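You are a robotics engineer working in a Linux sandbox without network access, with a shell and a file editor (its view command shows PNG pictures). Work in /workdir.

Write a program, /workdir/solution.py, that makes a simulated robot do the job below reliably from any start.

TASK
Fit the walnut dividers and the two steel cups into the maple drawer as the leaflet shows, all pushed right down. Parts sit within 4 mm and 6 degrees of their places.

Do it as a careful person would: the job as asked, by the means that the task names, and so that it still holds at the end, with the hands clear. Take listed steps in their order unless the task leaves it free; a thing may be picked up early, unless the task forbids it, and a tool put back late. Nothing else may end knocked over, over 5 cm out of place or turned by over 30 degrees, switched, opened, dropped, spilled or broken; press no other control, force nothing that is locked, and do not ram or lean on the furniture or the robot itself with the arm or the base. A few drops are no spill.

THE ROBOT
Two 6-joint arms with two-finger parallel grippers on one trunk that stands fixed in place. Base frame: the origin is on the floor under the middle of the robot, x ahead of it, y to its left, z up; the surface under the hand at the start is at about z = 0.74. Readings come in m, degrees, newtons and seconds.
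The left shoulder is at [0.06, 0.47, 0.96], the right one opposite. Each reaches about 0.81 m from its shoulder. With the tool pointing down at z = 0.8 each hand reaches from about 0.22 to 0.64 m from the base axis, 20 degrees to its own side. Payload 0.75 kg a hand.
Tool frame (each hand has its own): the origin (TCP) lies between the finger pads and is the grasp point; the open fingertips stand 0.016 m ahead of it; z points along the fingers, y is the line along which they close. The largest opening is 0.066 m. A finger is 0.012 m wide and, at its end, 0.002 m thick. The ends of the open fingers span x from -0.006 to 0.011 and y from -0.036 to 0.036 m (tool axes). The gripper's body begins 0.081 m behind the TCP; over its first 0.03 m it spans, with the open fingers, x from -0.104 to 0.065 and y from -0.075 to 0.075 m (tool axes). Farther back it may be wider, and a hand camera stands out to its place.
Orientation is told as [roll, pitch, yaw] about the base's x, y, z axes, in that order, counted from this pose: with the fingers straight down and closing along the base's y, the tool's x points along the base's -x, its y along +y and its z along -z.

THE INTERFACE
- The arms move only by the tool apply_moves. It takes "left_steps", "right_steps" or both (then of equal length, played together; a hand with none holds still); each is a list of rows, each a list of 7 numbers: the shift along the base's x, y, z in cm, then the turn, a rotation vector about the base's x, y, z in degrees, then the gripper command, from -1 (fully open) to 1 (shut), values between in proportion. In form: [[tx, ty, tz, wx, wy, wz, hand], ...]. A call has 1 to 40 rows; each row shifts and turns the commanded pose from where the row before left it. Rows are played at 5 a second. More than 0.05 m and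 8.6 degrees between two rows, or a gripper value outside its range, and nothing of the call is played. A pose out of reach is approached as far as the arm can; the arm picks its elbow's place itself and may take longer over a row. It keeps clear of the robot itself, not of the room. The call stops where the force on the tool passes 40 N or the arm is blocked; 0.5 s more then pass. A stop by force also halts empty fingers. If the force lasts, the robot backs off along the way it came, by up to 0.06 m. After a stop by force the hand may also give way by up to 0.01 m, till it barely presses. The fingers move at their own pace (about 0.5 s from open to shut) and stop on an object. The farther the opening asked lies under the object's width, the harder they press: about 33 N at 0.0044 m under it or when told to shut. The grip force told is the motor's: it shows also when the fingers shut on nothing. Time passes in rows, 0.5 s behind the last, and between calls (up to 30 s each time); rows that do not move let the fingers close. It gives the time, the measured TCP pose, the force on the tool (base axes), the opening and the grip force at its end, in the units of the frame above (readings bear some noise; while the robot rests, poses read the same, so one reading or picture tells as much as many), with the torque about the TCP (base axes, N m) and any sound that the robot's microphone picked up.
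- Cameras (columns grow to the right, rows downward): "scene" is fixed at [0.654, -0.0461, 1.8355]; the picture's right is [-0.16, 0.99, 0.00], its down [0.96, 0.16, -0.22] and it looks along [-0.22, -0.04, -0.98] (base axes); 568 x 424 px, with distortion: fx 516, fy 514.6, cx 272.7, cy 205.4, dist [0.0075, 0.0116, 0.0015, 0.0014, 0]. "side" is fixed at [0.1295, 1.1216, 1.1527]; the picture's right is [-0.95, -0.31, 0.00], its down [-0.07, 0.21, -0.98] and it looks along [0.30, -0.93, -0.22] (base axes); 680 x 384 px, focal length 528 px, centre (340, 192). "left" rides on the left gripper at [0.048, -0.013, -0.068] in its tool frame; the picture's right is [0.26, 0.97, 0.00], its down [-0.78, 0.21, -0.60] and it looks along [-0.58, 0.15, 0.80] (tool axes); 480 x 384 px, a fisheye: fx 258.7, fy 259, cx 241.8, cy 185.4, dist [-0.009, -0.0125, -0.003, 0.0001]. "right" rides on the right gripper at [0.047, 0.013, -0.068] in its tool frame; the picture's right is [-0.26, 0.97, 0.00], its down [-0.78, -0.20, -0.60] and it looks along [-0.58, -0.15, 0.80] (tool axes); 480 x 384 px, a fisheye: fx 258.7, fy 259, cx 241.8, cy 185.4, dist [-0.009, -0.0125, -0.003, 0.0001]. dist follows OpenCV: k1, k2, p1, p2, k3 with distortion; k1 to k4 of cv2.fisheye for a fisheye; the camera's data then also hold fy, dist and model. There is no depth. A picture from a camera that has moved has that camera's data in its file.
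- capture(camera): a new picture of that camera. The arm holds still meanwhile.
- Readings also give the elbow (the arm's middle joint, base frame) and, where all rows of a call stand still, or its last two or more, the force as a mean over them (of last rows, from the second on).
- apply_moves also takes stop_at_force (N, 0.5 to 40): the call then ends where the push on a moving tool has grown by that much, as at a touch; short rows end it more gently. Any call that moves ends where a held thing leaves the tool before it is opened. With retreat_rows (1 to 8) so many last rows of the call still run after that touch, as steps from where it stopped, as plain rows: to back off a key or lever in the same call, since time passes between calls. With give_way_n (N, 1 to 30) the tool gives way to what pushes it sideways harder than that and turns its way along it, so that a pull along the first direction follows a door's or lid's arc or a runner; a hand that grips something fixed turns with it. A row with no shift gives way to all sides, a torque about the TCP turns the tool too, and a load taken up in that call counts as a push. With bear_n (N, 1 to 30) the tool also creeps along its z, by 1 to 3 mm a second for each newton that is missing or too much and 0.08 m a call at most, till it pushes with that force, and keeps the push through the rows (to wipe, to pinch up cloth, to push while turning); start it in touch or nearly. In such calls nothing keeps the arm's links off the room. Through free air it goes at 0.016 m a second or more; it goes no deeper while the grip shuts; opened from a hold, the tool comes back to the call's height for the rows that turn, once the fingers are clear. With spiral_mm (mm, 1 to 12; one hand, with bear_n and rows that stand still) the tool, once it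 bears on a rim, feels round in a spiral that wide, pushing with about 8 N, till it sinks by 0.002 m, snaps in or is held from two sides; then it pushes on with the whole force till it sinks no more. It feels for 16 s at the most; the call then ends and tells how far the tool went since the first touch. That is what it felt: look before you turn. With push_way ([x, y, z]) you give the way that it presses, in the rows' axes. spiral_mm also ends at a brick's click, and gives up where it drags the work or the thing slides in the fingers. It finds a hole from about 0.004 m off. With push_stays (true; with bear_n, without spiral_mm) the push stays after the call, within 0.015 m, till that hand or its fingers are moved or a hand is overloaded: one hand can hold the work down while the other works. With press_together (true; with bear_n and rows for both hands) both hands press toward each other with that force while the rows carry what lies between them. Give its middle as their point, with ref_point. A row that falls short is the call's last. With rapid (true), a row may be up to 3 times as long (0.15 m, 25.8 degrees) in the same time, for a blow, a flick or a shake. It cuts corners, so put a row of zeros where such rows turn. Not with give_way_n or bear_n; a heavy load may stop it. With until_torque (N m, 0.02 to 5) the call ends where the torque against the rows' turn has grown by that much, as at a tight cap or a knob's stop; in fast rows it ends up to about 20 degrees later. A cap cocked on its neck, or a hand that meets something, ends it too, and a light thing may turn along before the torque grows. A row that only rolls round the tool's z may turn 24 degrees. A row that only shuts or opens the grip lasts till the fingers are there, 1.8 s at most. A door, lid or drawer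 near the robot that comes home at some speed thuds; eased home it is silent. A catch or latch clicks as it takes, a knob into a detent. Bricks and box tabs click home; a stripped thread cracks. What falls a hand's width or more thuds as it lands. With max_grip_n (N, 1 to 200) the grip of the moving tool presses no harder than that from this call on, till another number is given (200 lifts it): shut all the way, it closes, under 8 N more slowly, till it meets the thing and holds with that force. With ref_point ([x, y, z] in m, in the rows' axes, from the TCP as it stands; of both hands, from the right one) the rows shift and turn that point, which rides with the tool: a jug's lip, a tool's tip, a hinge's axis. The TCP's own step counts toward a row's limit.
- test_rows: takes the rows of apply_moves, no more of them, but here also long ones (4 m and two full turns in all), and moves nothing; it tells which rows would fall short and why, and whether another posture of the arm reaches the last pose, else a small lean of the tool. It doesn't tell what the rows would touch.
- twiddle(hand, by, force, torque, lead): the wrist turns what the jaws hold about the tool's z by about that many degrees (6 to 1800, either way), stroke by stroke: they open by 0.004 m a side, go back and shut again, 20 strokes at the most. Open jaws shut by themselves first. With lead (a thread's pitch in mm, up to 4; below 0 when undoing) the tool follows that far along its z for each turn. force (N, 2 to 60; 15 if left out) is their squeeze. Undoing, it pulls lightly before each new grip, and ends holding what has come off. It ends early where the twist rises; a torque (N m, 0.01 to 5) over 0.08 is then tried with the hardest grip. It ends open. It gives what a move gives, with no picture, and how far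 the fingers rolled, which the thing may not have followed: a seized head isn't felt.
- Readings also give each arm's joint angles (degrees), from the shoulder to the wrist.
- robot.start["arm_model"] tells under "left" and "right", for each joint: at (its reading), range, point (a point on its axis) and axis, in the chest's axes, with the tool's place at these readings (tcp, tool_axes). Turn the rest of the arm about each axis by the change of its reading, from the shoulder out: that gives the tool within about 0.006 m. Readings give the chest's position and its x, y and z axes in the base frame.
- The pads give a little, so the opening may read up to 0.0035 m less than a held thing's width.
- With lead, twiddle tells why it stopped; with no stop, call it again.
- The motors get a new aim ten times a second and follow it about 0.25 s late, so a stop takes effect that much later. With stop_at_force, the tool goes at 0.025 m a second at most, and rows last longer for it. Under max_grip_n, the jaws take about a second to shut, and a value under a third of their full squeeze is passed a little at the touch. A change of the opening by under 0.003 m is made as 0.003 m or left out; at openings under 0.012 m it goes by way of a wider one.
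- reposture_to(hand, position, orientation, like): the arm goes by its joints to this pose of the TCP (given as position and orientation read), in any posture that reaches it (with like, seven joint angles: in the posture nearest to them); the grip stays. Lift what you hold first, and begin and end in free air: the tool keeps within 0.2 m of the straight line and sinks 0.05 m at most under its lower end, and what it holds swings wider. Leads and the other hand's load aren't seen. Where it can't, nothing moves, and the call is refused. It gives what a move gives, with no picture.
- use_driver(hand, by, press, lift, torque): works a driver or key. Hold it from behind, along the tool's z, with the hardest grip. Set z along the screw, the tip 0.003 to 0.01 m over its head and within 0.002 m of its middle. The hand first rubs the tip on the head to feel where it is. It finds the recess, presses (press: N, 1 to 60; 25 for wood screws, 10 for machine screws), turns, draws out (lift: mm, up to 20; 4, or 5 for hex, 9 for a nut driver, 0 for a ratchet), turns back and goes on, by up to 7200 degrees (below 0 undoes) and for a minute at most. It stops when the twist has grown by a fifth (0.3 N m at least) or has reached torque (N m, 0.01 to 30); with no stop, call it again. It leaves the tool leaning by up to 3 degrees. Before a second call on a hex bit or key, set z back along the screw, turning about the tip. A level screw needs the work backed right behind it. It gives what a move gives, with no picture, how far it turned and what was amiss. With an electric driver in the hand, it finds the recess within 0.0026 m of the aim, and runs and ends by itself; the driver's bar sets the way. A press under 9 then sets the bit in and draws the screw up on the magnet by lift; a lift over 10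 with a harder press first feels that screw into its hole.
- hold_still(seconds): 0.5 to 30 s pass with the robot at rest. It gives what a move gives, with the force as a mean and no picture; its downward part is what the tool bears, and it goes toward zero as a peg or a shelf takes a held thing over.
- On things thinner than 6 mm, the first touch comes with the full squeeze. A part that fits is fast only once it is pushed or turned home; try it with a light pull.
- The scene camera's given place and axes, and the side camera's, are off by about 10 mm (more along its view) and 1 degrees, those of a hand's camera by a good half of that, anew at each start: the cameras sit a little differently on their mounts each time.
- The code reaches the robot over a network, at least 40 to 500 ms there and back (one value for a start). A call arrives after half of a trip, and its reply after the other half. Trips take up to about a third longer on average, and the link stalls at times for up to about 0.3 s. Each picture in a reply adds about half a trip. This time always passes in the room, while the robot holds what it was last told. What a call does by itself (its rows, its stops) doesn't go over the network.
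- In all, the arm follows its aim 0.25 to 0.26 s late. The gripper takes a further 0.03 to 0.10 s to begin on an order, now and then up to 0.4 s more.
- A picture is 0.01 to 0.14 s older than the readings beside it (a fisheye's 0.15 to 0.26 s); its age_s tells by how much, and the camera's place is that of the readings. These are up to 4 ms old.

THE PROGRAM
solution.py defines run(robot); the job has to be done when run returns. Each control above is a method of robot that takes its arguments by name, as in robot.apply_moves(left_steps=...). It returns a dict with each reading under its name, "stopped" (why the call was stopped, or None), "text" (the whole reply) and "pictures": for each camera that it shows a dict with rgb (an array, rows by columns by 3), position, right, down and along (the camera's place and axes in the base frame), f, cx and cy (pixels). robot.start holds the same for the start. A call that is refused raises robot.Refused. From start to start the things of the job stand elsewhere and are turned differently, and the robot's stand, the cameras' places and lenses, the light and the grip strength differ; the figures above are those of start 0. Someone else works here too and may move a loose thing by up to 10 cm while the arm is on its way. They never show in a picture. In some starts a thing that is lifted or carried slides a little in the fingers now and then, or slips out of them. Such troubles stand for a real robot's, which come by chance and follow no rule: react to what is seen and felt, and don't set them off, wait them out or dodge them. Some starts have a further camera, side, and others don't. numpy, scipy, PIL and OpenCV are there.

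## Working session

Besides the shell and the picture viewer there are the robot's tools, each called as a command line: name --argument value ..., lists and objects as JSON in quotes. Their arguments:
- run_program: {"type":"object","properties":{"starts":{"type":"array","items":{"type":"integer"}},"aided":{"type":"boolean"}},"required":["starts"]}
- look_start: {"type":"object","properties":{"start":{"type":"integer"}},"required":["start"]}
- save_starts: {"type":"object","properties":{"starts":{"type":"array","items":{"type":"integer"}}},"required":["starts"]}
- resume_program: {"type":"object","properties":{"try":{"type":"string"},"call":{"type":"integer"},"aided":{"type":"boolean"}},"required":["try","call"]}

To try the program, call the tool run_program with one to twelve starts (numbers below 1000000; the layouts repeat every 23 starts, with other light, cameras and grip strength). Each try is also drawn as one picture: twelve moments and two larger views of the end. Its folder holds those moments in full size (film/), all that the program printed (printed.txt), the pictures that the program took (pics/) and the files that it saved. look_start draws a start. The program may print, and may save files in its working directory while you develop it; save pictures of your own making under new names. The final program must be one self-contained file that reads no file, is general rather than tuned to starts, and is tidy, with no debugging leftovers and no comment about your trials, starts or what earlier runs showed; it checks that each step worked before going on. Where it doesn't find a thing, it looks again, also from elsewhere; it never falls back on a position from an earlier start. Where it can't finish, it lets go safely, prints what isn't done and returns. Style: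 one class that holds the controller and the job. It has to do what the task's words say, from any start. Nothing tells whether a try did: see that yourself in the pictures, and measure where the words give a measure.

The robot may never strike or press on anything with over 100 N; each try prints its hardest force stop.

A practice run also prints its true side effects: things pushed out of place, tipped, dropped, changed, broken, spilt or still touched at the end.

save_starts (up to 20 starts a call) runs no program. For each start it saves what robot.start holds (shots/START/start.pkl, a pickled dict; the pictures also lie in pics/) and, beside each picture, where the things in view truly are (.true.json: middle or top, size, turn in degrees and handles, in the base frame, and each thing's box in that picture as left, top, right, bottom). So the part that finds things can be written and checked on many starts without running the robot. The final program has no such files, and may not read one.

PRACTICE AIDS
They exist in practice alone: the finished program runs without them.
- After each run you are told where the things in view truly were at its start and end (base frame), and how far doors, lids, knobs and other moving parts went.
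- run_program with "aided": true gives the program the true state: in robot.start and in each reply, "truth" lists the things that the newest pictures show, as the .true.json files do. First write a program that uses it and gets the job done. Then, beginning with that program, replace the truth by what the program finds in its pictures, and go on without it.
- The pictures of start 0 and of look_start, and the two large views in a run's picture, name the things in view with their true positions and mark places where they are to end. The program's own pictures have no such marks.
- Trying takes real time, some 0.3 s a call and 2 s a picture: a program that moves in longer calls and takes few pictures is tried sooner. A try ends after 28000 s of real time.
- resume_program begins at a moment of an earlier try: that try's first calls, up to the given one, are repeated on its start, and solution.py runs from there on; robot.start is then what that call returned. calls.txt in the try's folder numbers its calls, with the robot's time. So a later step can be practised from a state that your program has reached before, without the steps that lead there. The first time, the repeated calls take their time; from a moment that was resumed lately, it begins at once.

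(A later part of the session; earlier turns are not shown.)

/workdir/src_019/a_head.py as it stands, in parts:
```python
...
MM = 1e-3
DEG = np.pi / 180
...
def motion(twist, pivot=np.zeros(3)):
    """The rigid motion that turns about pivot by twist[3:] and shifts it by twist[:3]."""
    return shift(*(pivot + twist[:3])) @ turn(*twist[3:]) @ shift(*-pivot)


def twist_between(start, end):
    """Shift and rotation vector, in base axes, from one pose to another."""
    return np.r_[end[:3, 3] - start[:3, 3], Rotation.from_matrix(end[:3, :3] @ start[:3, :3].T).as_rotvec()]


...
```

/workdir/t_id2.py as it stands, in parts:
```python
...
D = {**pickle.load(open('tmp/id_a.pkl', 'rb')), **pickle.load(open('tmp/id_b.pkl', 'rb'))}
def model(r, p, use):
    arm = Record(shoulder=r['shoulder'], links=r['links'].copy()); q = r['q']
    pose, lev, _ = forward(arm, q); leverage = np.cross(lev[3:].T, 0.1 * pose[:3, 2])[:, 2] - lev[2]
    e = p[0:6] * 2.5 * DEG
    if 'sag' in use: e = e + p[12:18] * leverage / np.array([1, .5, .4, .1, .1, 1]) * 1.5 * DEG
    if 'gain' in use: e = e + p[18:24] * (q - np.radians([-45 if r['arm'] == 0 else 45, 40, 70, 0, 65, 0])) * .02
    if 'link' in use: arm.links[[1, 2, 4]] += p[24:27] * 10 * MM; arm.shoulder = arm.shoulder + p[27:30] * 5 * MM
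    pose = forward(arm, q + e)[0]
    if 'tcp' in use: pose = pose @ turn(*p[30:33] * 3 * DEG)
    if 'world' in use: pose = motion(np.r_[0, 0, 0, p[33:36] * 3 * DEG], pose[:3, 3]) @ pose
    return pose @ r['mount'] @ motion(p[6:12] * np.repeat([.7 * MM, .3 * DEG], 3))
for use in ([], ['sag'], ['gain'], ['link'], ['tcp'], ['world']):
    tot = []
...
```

```bash
cd /workdir && export OMP_NUM_THREADS=1 OPENBLAS_NUM_THREADS=1; cat > t_id3.py <<'E'
exec(open('t_id2.py').read().split("for use in")[0])
import sys
for name in sys.argv[2:]:
    rows = D[name]; use = sys.argv[1].split(',')
    W = [np.linalg.inv(np.linalg.cholesky(r['cov'] + np.diag(np.repeat([1.5 * MM, .2 * DEG], 3)) ** 2)) for r in rows]
    def res(x, raw=False):
        dr = rows[-1]['drawer'] @ motion(np.array([x[0] * 8 * MM, x[1] * 8 * MM, 0, 0, 0, x[2] * DEG]))
        t = [twist_between(dr @ r['rel'], model(r, x[3 + 18 * r['arm']:], use)) for r in rows]
        return np.array(t) if raw else np.r_[np.concatenate([w @ a for w, a in zip(W, t)]), x * .3]
    x = np.zeros(75)
    for _ in range(2):
        r0 = res(x); J = np.array([(res(x + 1e-3 * e) - r0) / 1e-3 for e in np.eye(75)]).T; x = x - np.linalg.lstsq(J, r0, rcond=None)[0]
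    print(name, x[:3], x[3:39], rows[0]['links'] / MM, rows[0]['shoulder'] / MM, rows[0]['mount'][:3, 3] / MM, rows[-1]['drawer'][:3, 3] / MM)
    for r, t in zip(rows, res(x, True)):
        if r['arm'] == 0: print(r['i'], np.round(r['q'] / DEG).astype(int), t / np.repeat([MM, DEG], 3), r['held'], np.sqrt(np.diag(r['cov']))[:3] / MM)
E
python t_id3.py none 019_236 019_233; python t_id3.py link 019_236 | head -2
```

```text
019_236 [0.1 0.4 0.5] [-0.5  0.1  0.2  1.3  0.4  1.  -3.5 -4.7 12.1  0.1 -0.5  0.4  0.  -0.   0.  -0.  -0.   0.   0.   0.   0.  -0.  -0.   0.   0.  -0.   0.  -0.   0.  -0.   0.   0.  -0.   0.   0.   0. ] [  0.  305.9 300.1   0.  199.7   0. ] [ 60.1 470.  960. ] [ 42.7  -5.5 -69.8] [416.9  61.5 740.4]
6 [-53  17  84   0  80 -53] [-0.3  3.6  2.1 -0.7  0.1 -0.5] None [0.5 0.8 0.5]
7 [-50  30  76  -4  73 -24] [ 1.4  3.9  2.8 -0.3  0.4 -0.6] None [0.4 0.4 0.3]
17 [ -83   27   94   57   63 -117] [-4.2  1.3 -0.   0.  -0.5 -0.1] None [0.5 1.  0.7]
96 [-28  33  88 -65  56  98] [ 1.7  4.3 -2.4 -0.4 -0.2 -0.1] None [0.7 0.5 0.6]
172 [-47  41  48   6  78 -70] [-2.5  0.9 -0.4  0.7 -0.7 -0.1] None [0.8 0.7 0.3]
180 [-50  29  90   7  55 119] [ 1.9  0.2 -0.5 -0.8  0.5 -0.4] cross [0.4 0.5 0.4]
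205 [-50  35  94  11  42 113] [-0.1 -1.   0.7 -0.3 -0.1  0.1] cross [0.2 0.3 0.2]
223 [-17  31  91  -4  55  13] [ 1.7 -2.5 -2.1  0.1  0.1  0.1] None [7.9 4.6 1.6]
233 [-51  40  69  -5  71 122] [ 0.6  1.2  0.6 -0.2 -0.3  0.3] medium [0.7 0.4 0.2]
256 [-51  47  74  -5  58 122] [ 0.9  1.2  1.1 -0.2 -0.1  0.2] medium [0.5 0.4 0.2]
267 [-24  29  95  -4  54   6] [ 0.9 -1.1 -0.9 -0.1  0.2  0.1] None [1.1 1.  0.6]
277 [-57  49  52  -1  75 -64] [ 1.2 -0.6  0.8  0.2 -0.   0.2] medium [0.4 0.3 0.2]
301 [-56  56  59  -3  62 -63] [ 1.5 -0.7  1.   0.  -0.  -0. ] medium [0.2 0.3 0.2]
311 [-10  12 120  -3  47  20] [ 0.  -5.4 -4.3 -0.1 -0.2  0.5] None [4.6 3.6 2.9]
320 [-45  50  52  -4  75 129] [ 0.3  0.7  0.   0.1 -0.2  0.2] short [0.4 0.4 0.2]
353 [-23  23 108   0  70   5] [ 1.2 -3.9 -4.2 -0.2 -0.3  0.3] None [4.  3.9 2. ]
358 [-48  64  27  15  74 122] [-1.1  0.9 -0.6 -0.2 -0.1  0.3] short [0.3 0.5 0.2]
392 [-48  69  36  15  61 118] [-2.  -0.5 -0.6 -0.  -0.3  0.2] short [0.2 0.3 0.2]
412 [-34  50  47  -3  82 139] [-0.3  1.  -1.6 -0.1  0.   0.2] cup [0.5 0.3 0.4]
447 [-34  54  55  -4  69 139] [-0.6  0.5 -1.4 -0.1  0.   0.2] cup [0.3 0.2 0.2]
464 [ -5  44  74 -46  64 102] [-0.2 -1.6 -3.2  0.1  0.5 -0.5] None [0.4 0.3 0.5]
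474 [-44  67  21 -29  65  44] [ 1.4 -2.  -0.4  0.8  0.9 -0.6] cup [1.7 1.8 2. ]
019_233 [ 0.1 -0.   0.2] [-0.   0.  -0.2  0.4  1.1  0.   1.8 -1.7 -0.9  0.2  0.9 -0.2 -0.   0.  -0.  -0.   0.  -0.   0.   0.   0.   0.  -0.   0.   0.  -0.  -0.   0.   0.  -0.  -0.  -0.   0.   0.  -0.   0. ] [  0.  305.8 300.    0.  199.7   0. ] [ 60.1 469.8 959.9] [ 44.  -13.4 -69.8] [497.3  -9.2 740.4]
8 [-52  36  55   0  89 -52] [ 0.  -2.2  0.3  0.7  0.3  0.1] None [0.5 0.9 0.6]
9 [-50  56  34  -1  88 -20] [ 0.3 -0.7  0.9  0.8 -0.  -0. ] None [0.3 0.4 0.3]
19 [ -79   39   77   59   56 -106] [ 0.2  0.1 -1.1  0.1  0.   0.3] None [0.4 1.  0.6]
97 [-30  55  50 -55  62  84] [ 2.7 -1.2  0.7 -0.  -0.  -0.2] None [0.5 0.3 0.4]
137 [-34  34  69 -27  65  74] [ 0.2 -1.8  0.5  0.1 -0.5  0.1] None [0.5 0.3 0.4]
143 [-50  48  63  29  49 -65] [-1.  -1.2  0.5  0.  -0.2  0.3] cross [0.3 0.4 0.3]
178 [-37  30 100  36  29 -67] [ 1.5 -0.2  0.9 -0.  -0.2 -0.1] None [1.3 0.8 0.7]
182 [-36  40 101  48  21 -81] [ 0.8 -0.9  0.4  0.1 -0.2  0. ] None [9.9 5.1 8. ]
184 [-36  30 100  34  28 -65] [ 0.6 -0.2  0.7 -0.2 -0.1 -0. ] medium [0.7 0.7 0.7]
186 [-50  73  14  22  72 -52] [-0.4 -1.1  0.6 -0.  -0.1 -0.1] medium [0.3 0.4 0.3]
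216 [-49  76  26  24  58 -57] [-1.2  1.   0.2 -0.  -0.2 -0.1] medium [0.2 0.3 0.2]
223 [-31  26 113  67  18  87] [ 2.9  0.1  2.2 -0.5 -0.3  0.1] None [2.  1.7 0.8]
225 [-32  32 113  81  17  71] [-2.2  3.8 -8.6  1.   1.2 -0.1] None [4.4 3.6 3.9]
227 [-32  37 113  96  17  55] [-1.9  3.9 -7.2  1.   1.  -0.2] None [4.5 3.5 3.6]
229 [-32  26 112  65  19  89] [ 3.  -1.6  2.7 -0.  -0.5  0. ] medium [1.6 0.7 0.7]
235 [-26  46  66 -58  50  84] [ 0.8  0.   0.1 -0.2 -0.2 -0.2] None [0.6 0.3 0.4]
273 [-39  26 102   6  44 -45] [-0.3 -0.2  1.  -0.2  0.1  0.3] None [0.6 0.6 0.5]
281 [-53  59  37   4  78 -53] [-1.2 -0.3  0.3  0.1  0.1  0.1] short [0.2 0.3 0.2]
310 [-53  64  44   5  65 -55] [-1.   0.5  0.5 -0.1  0.1  0.1] short [0.1 0.2 0.1]
326 [-21  46  78 -15  89 -19] [-0.  -1.1  2.  -0.  -0.1 -0.2] None [2.4 5.8 7.9]
331 [-60  72  25  35  64 111] [ 0.3 -2.5  1.1  0.2 -0.5  0.2] short [0.3 0.3 0.1]
364 [-22  65  28  -1  85  83] [ 1.8 -0.1  1.7 -0.1 -0.2  0. ] None [0.6 0.5 0.6]
370 [ -43   48   53   -1   78 -133] [-1.4 -3.2  0.9  0.1 -0.1  0.2] cup [0.6 1.  0.3]
423 [ -52   63   35  -36   47 -127] [-0.9 -1.6  1.7 -0.2  0.3  0.1] cup [0.7 0.7 0.3]
019_236 [-0.3  0.  -0. ] [-0.6  0.3  0.1  1.3  0.3  1.  -2.8  2.4  2.   0.1 -0.5  0.2  0.  -0.   0.   0.  -0.  -0.  -0.  -0.   0.   0.   0.   0.  -0.1  0.2  1.3  0.7 -0.   1.7 -0.   0.   0.  -0.  -0.  -0. ] [  0.  305.9 300.1   0.  199.7   0. ] [ 60.1 470.  960. ] [ 42.7  -5.5 -69.8] [416.9  61.5 740.4]
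6 [-53  17  84   0  80 -53] [-0.7  2.7  2.8 -0.7  0.1 -0.4] None [0.5 0.8 0.5]
```

```bash
cd /workdir; ls; wc -l src/*
```

```text
anA.py
anA2.py
build.sh
core.py
dev.py
ed.py
expA.py
expB.py
fit2.py
fit3.py
fitgeo.py
kin.py
lg.sh
lib0.py
mont.py
ov.py
ov2.py
pics
runs
shots
solution.py
src
src_010
src_012
src_019
start0
t1.py
t2.py
t3.py
t4.py
t5.py
t6.py
t7.py
t_arm.py
t_bench.py
t_bev.py
t_bev2.py
t_clear.py
t_col.py
t_col2.py
t_find.py
t_fric.py
t_fric2.py
t_fric3.py
t_fric4.py
t_fric5.py
t_fric6.py
t_fric7.py
t_gate.py
t_hand.py
t_id1.py
t_id2.py
t_id3.py
t_mock.py
t_mount.py
t_own.py
t_plan.py
t_rack.py
t_replan.py
t_set.py
t_tau.py
t_tau2.py
t_touch.py
t_track.py
t_why.py
t_why2.py
t_wig.py
t_z.py
tmp
vis.py
zoom.py
  275 src/a_head.py
  102 src/b_model.py
  250 src/c_eyes.py
  108 src/c_find.py
  139 src/d_move.py
  149 src/e_plan.py
  349 src/f_job.py
   75 src/z_dev.py
 1447 total
```

```bash
cd /workdir; cat src/a_head.py; cat ed.py; cat build.sh
```

```text
"""Fits the walnut dividers and the steel cups into the maple drawer, in the leaflet's order."""
from collections import Counter
from contextlib import suppress
from itertools import islice, permutations, product
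from types import SimpleNamespace

import cv2
import numpy as np
from scipy.linalg import block_diag
from scipy.ndimage import gaussian_filter1d
from scipy.spatial.transform import Rotation

MM = 1e-3
DEG = np.pi / 180
TABLE, TABLE_SIZE = 0.74, np.array([0.61, 0.897])
AIR, MAPLE, WALNUT, PAINT, STEEL = range(5)

# The drawer in mm: u runs from its front to its back, v across it, both from the middle of its inside.
HALF_U, HALF_V, WALL, RIM, PLATE, FLOOR, GROOVE = 151.5, 111.5, 13.7, 74.5, 100.0, 9.0, 4.0
LONG_V, CROSS_U, SHORT_U = (-49.4, 18.8), 91.6, 30.0
PART_SIZES = {"long": (308, 12, 50), "cross": (228, 7, 50), "medium": (92, 7, 50),
              "short": (61, 7, 50), "cup": (54, 54, 72)}
SHEET = 1.2
NAMES = {"long": "long divider", "cross": "notched cross divider", "medium": "medium divider", "short": "short divider",
         "cup": "steel cup", "drawer": "drawer", "leaflet": "leaflet",
         "long rest": "rest of the long dividers", "short rest": "rest of the short dividers"}
WEIGHTS = {"long": 1.2, "cross": 0.5, "medium": 0.2, "short": 0.15, "cup": 1.0}
# The leaflet's steps: kind, u, v, turn in degrees, and the heights over its seat at which the part meets an edge.
PLACES = [("long", 0, LONG_V[0], 0, [65.5]), ("long", 0, LONG_V[1], 0, [65.5]),
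          ("cross", CROSS_U, 0, 90, [65.5, 50, 24]), ("cross", -CROSS_U, 0, 90, [65.5, 50, 24]),
          ("medium", SHORT_U, 68.6, 90, [65.5, 50]), ("medium", -SHORT_U, 68.6, 90, [65.5, 50]),
          ("short", SHORT_U, -15.3, 90, [50]), ("short", -SHORT_U, -83.9, 90, [65.5, 50]),
          ("cup", 123.3, -83.4, 0, [65.5, 50]), ("cup", -123.3, -83.4, 0, [65.5, 50])]
# The rests: half length and half width, and the dividers that stand on each.
RESTS = {"long rest": ((105, 100), [("long", 0, 79.7), ("long", 0, 26.8), ("cross", 0, -26.0), ("cross", 0, -78.8)]),
         "short rest": ((110, 45), [("medium", 55, 27.5), ("medium", 55, -27.5), ("short", -70, 27.5), ("short", -70, -27.5)])}

CELL = 3 * MM
CHART = np.stack(np.meshgrid(np.arange(0.12, 0.96, CELL), np.arange(-0.69, 0.69, CELL), [TABLE], indexing="ij"), -1)[:, :, 0]

JOINT_AXES = np.eye(3)[[2, 1, 1, 2, 1, 2]]
JOINT_RANGE = np.array([[-100, -60, 16, -120, 15, -168], [100, 76, 155, 120, 120, 168]]) * DEG
# Each joint's friction, and what it gains in friction and in sag for a metre of the hand's leverage.
FRICTION, DRAG, SAG = np.array([[0.085, 0.03, 0.34, 0.15, 0.14, 0.12], [0, 1.65, 0, 0, 0, 0], [0, 2.67, 0.96, 2.76, 3.68, 0]]) * DEG
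FULL_GAP = 66 * MM
HOVER = 32 * MM
FLARE = 6 * MM  # How far down the mouths of grooves and notches are wider than the rest.
GRIP = np.dtype([("pose", float, (4, 4)), ("width", float), ("cost", float)])


class Failure(Exception):
    """The job cannot be finished."""


class Setback(Failure):
    """A step did not work, but the job may go on after a new look."""


class Record(SimpleNamespace):
    """Named values; two records are equal only if they are the same one."""
    __eq__, __ne__, __hash__ = object.__eq__, object.__ne__, object.__hash__


def frame(rotation=np.eye(3), position=(0, 0, 0)):
    pose = np.eye(4)
    pose[:3, :3], pose[:3, 3] = rotation, position
    return pose


def shift(x=0.0, y=0.0, z=0.0):
    return frame(position=(x, y, z))


def turn(x=0.0, y=0.0, z=0.0):
    return frame(cv2.Rodrigues(np.array([x, y, z], float))[0])


def inverse(pose):
    return np.linalg.inv(pose)


def apply(pose, points):
    return points @ pose[:3, :3].T + pose[:3, 3]


def motion(twist, pivot=np.zeros(3)):
    """The rigid motion that turns about pivot by twist[3:] and shifts it by twist[:3]."""
    return shift(*(pivot + twist[:3])) @ turn(*twist[3:]) @ shift(*-pivot)


def twist_between(start, end):
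    """Shift and rotation vector, in base axes, from one pose to another."""
    return np.r_[end[:3, 3] - start[:3, 3], Rotation.from_matrix(end[:3, :3] @ start[:3, :3].T).as_rotvec()]


def carry(pose, pivot):
    """Maps a twist in the axes of pose, about its origin, to base axes about pivot."""
    matrix = np.kron(np.eye(2), pose[:3, :3])
    matrix[:3, 3:] = np.cross(pose[:3, :3].T, pivot - pose[:3, 3]).T
    return matrix


def ramp(value, low, high):
    return np.clip((value - low) / (high - low), 0, 1)


def camera_pose(picture):
    axes = np.array([picture["right"], picture["down"], picture["along"]], float).T
    return frame(Rotation.from_matrix(axes).as_matrix(), picture["position"])


def project(picture, points):
    """Pixels of points that are given in the camera's axes."""
    x, y, z = np.moveaxis(points, -1, 0)
    k = picture.get("dist", np.zeros(5))
    if picture.get("model") == "fisheye":
        radius = np.hypot(x, y) + 1e-12
        angle = np.minimum(np.arctan2(radius, z), 1.5)
        gain = angle * np.polyval([*k[3::-1], 1], angle ** 2) / radius
        a, b = x * gain, y * gain
    else:
        x, y = x / np.maximum(z, MM), y / np.maximum(z, MM)
        square = np.minimum(x * x + y * y, 2)
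        gain = np.polyval([k[4], k[1], k[0], 1], square)
        a = x * gain + 2 * k[2] * x * y + k[3] * (square + 2 * x * x)
        b = y * gain + k[2] * (square + 2 * y * y) + 2 * k[3] * x * y
    return np.stack([picture["f"] * a + picture["cx"],
                     picture.get("fy", picture["f"]) * b + picture["cy"]], -1)


def bulk(blocks):
    """A shape that is only avoided, from boxes (x0, x1, y0, y1, z0, z1 in mm)."""
    return Record(boxes=np.array(blocks, float).reshape(-1, 3, 2).transpose(0, 2, 1) * MM)


def solid(blocks, cuts, radius):
    """A shape that is also looked for: blocks minus cuts, with points along its outer edges, which are rounded by radius."""
    boxes = np.array([*blocks, *cuts], float) * MM
    grid = [np.unique(boxes[:, 2 * a:2 * a + 2]) for a in range(3)]
    filled = np.zeros([len(g) + 1 for g in grid], bool)
    for i, box in enumerate(boxes):
        cells = [slice(*np.searchsorted(grid[a], box[2 * a:2 * a + 2]) + 1) for a in range(3)]
        filled[tuple(cells)] = i < len(blocks)
    points, ways, outs, labels, ranks = [], [], [], [], []
    for a in range(3):
        b, c = (a + 1) % 3, (a + 2) % 3
        cell = filled.transpose(a, b, c)
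        code = cell[:, :-1, :-1] + 2 * cell[:, 1:, :-1] + 4 * cell[:, :-1, 1:] + 8 * cell[:, 1:, 1:]
        for j, k in np.ndindex(code.shape[1:]):
            changes = np.flatnonzero(np.diff(code[:, j, k]))
            for first, last in zip(changes, changes[1:]):
                if out := {1: (1, 1), 2: (-1, 1), 4: (1, -1), 8: (-1, -1)}.get(code[first + 1, j, k]):
                    count = max(1, round((grid[a][last] - grid[a][first]) / (1.5 * MM)))
                    line = np.zeros((count, 3))
                    line[:, a] = np.linspace(grid[a][first], grid[a][last], 2 * count + 1)[1::2]
                    line[:, b], line[:, c] = grid[b][j], grid[c][k]
                    points.append(line)
                    ways.append(np.tile(np.eye(3)[a], (count, 1)))
                    outs.append(np.tile(out @ np.eye(3)[[b, c]], (count, 1)))
                    labels.append(np.full(count, len(labels)))
                    ranks.append(np.arange(count) - count // 2)
    cover, left = [], filled.copy()
    while left.any():
        low = np.argwhere(left)[0]
        high = low + 1
        for a in (2, 0, 1):
            while filled[tuple(map(slice, low, high + np.eye(3, dtype=int)[a]))].all():
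                high[a] += 1
        left[tuple(map(slice, low, high))] = False
        cover.append([[grid[a][corner[a] - 1] for a in range(3)] for corner in (low, high)])
    return Record(boxes=np.array(cover), points=np.vstack(points), ways=np.vstack(ways), outs=np.vstack(outs), radius=radius,
                  labels=np.concatenate(labels), ranks=np.concatenate(ranks))


def block(x, y, z):
    return (-x / 2, x / 2, -y / 2, y / 2, -z / 2, z / 2)


def make_shapes():
    u, v = HALF_U + WALL, HALF_V + WALL
    cuts = {
        "drawer": [(-HALF_U, HALF_U, -HALF_V, HALF_V, FLOOR, RIM),
                   *[(-HALF_U - GROOVE, HALF_U + GROOVE, at - 6.7, at + 6.7, FLOOR, RIM) for at in LONG_V],
                   *[(at - 4.3, at + 4.3, -HALF_V - GROOVE, HALF_V + GROOVE, FLOOR, RIM)
                     for at in (-CROSS_U, -SHORT_U, SHORT_U, CROSS_U)]],
        "long": [*[(at - 4.2, at + 4.2, -6, 6, -0.5, 25) for at in (-CROSS_U, CROSS_U)],
                 *[(at - 4.2, at + 4.2, y, y + 3, -25, 25) for at in (-SHORT_U, SHORT_U) for y in (-6, 3)]],
        "cross": [(at - 6.9, at + 6.9, -3.5, 3.5, -25, 1) for at in LONG_V],
        "cup": [(-25.8, 25.8, -25.8, 25.8, -34.8, 36)]}
    shapes = {kind: solid([block(*size)], cuts.get(kind, ()), 0.8 * MM) for kind, size in PART_SIZES.items()}
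    shapes["drawer"] = solid([(-u, u, -v, v, 0, RIM), (-u - 18.8, -u, -137, 137, 0, PLATE)], cuts["drawer"], 0.25 * MM)
    shapes["leaflet"] = bulk([(-97 + 15.2 * i, 97 - 4 * i, -210, 210, 0, 26.5 * (i + 1)) for i in range(10)])
    shapes["table"] = bulk([(-500, 1500, -1200, 1200, -100, 0), (-500, 150, -1200, 1200, 0, 130)])
    shapes["forearm"] = bulk([(-35, 35, -40, 40, -40, 300)])
    shapes.update({kind: bulk([(-x, x, -y, y, 0, 19)]) for kind, ((x, y), _) in RESTS.items()})
    return shapes


def hand_shape(gap, fingers=True, sweep=0):
    """The gripper with its cameras in tool axes, and the room that it takes to draw back by sweep mm."""
    slices = [(-4, 8, 3, 11, 16), (-6, 10, 5, 6, 11), (-9, 11, 8, -1, 6), (-12, 12, 11, -9, -1),
              (-16, 14, 15, -18, -9), (-20, 17, 20, -30, -18), (-25, 22, 25, -42, -30), (-27, 31, 28, -81, -42)]
    half = gap / 2 / MM
    blades = [(x0, x1, *sorted([side * half, side * (half + y)]), z0, z1)
              for x0, x1, y, z0, z1 in slices for side in (-1, 1)]
    body = [(-27, 27, -75, 75, -108, -81), (40, 66, -27, 27, -92, -62), (-110, -30, -22, 22, -148, -97), (-35, 35, -35, 35, -225, -108)]
    return bulk(np.subtract(blades * fingers + body, (0, 0, 0, 0, sweep, 0)))


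def openings(width):
    """The openings with which to approach a grip of some width and to let it go."""
    return min(width + 28 * MM, FULL_GAP), width + 7 * MM


def distance(shape, poses, other, other_pose):
    """A lower bound on the gap between shape, at each of poses, and another shape."""
    relative = inverse(other_pose) @ np.reshape(poses, (-1, 4, 4))
    own = relative[:, :3, :3].transpose(0, 2, 1)
    crossed = np.cross(own[:, :, None], np.eye(3)).reshape(-1, 9, 3) + [1e-9, 0, 0]
    axes = np.concatenate([own, np.broadcast_to(np.eye(3), own.shape),
                           crossed / np.linalg.norm(crossed, axis=2, keepdims=True)], 1)
    turned = axes @ relative[:, :3, :3]
    middles = turned @ shape.boxes.mean(1).T + axes @ relative[:, :3, 3:]
    halves = np.abs(turned) @ np.diff(shape.boxes, axis=1)[:, 0].T / 2
    gaps = np.full(len(relative), np.inf)
    for low, high in other.boxes:
        apart = np.abs(middles - (axes @ (low + high) / 2)[..., None]) - halves - (np.abs(axes) @ (high - low) / 2)[..., None]
        gaps = np.minimum(gaps, apart.max(1).min(1))
    return gaps


def forward(arm, angles):
    """The tool's pose, how it moves with each joint, and the forearm's pose."""
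    pose, joints = shift(*arm.shoulder), []
    for axis, angle, link in zip(JOINT_AXES, angles, arm.links):
        pose = pose @ turn(*axis * angle)
        joints.append(pose)
        pose = pose @ shift(z=link)
    axes = np.array([joint[:3, :3] @ axis for joint, axis in zip(joints, JOINT_AXES)])
    levers = pose[:3, 3] - np.array(joints)[:, :3, 3]
    return pose, np.c_[np.cross(axes, levers), axes].T, joints[2]


def command(arm, angles, leads):
    """The pose to ask for so that the soft joints stop at angles, coming from below (lead 1) or above (-1); and their friction."""
    pose, levers, _ = forward(arm, angles)
    leverage = np.cross(levers[3:].T, 0.1 * pose[:3, 2])[:, 2] - levers[2]
    friction = FRICTION + DRAG * np.abs(leverage)
    aim = forward(arm, angles - SAG * leverage + leads * friction)[0]
    return motion(arm.bias, aim[:3, 3]) @ aim, friction


def backward(arm, poses):
    """Joint angles for tool poses; the elbow is straight for those out of reach."""
    upper, fore, hand = arm.links[[1, 2, 4]]
    x, y, z = np.moveaxis(poses[..., :3, 3] - hand * poses[..., :3, 2] - arm.shoulder, -1, 0)
    waist = np.arctan2(y, x)
    elbow = np.arccos(np.clip((x * x + y * y + z * z - upper ** 2 - fore ** 2) / (2 * upper * fore), -1, 1))
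    lift = np.arctan2(np.hypot(x, y), z) - np.arctan2(fore * np.sin(elbow), upper + fore * np.cos(elbow))
    forearm = Rotation.from_euler("ZY", np.stack([waist, lift + elbow], -1).reshape(-1, 2)).as_matrix()
    wrist = forearm.reshape(*waist.shape, 3, 3).swapaxes(-1, -2) @ poses[..., :3, :3]
    return np.stack([waist, lift, elbow, np.arctan2(wrist[..., 1, 2], wrist[..., 0, 2]),
                     np.arccos(np.clip(wrist[..., 2, 2], -1, 1)), np.arctan2(wrist[..., 2, 1], -wrist[..., 2, 0])], -1)


def strain(arm, poses):
    """A cost that grows as poses near the arm's limits, and is infinite beyond them."""
    angles = backward(arm, poses)
    spare = np.minimum(angles - JOINT_RANGE[0], JOINT_RANGE[1] - angles).min(-1) / DEG
    return np.where(spare > 0, 2 * ramp(spare, 18, 0) ** 2, np.inf)



MEETINGS = np.array([shift(x, y, TABLE + z) @ turn(y=-tip * DEG) @ turn(z=yaw * DEG) for x, y, z, tip, yaw in
                     product((0.36, 0.42), (-0.06, 0, 0.06), (0.17, 0.22), (0, 25), range(0, 360, 20))])
def sub(path, old, new):
    path = path if '/' in path or path.endswith('.py') else 'src/' + path + '.py'
    s = open(path).read(); assert s.count(old) == 1, (path, old, s.count(old)); open(path, 'w').write(s.replace(old, new))
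def between(path, first, last, new):
    path = path if '/' in path or path.endswith('.py') else 'src/' + path + '.py'
    s = open(path).read(); assert s.count(first) == 1, (path, first, s.count(first)); a = s.index(first); b = s.index(last, a) if last else len(s)
    open(path, 'w').write(s[:a] + new + s[b:])
#!/bin/bash
cd /workdir && cat src/[a-y]_*.py src/z_dev.py > solution.py && python -c "import solution"
```

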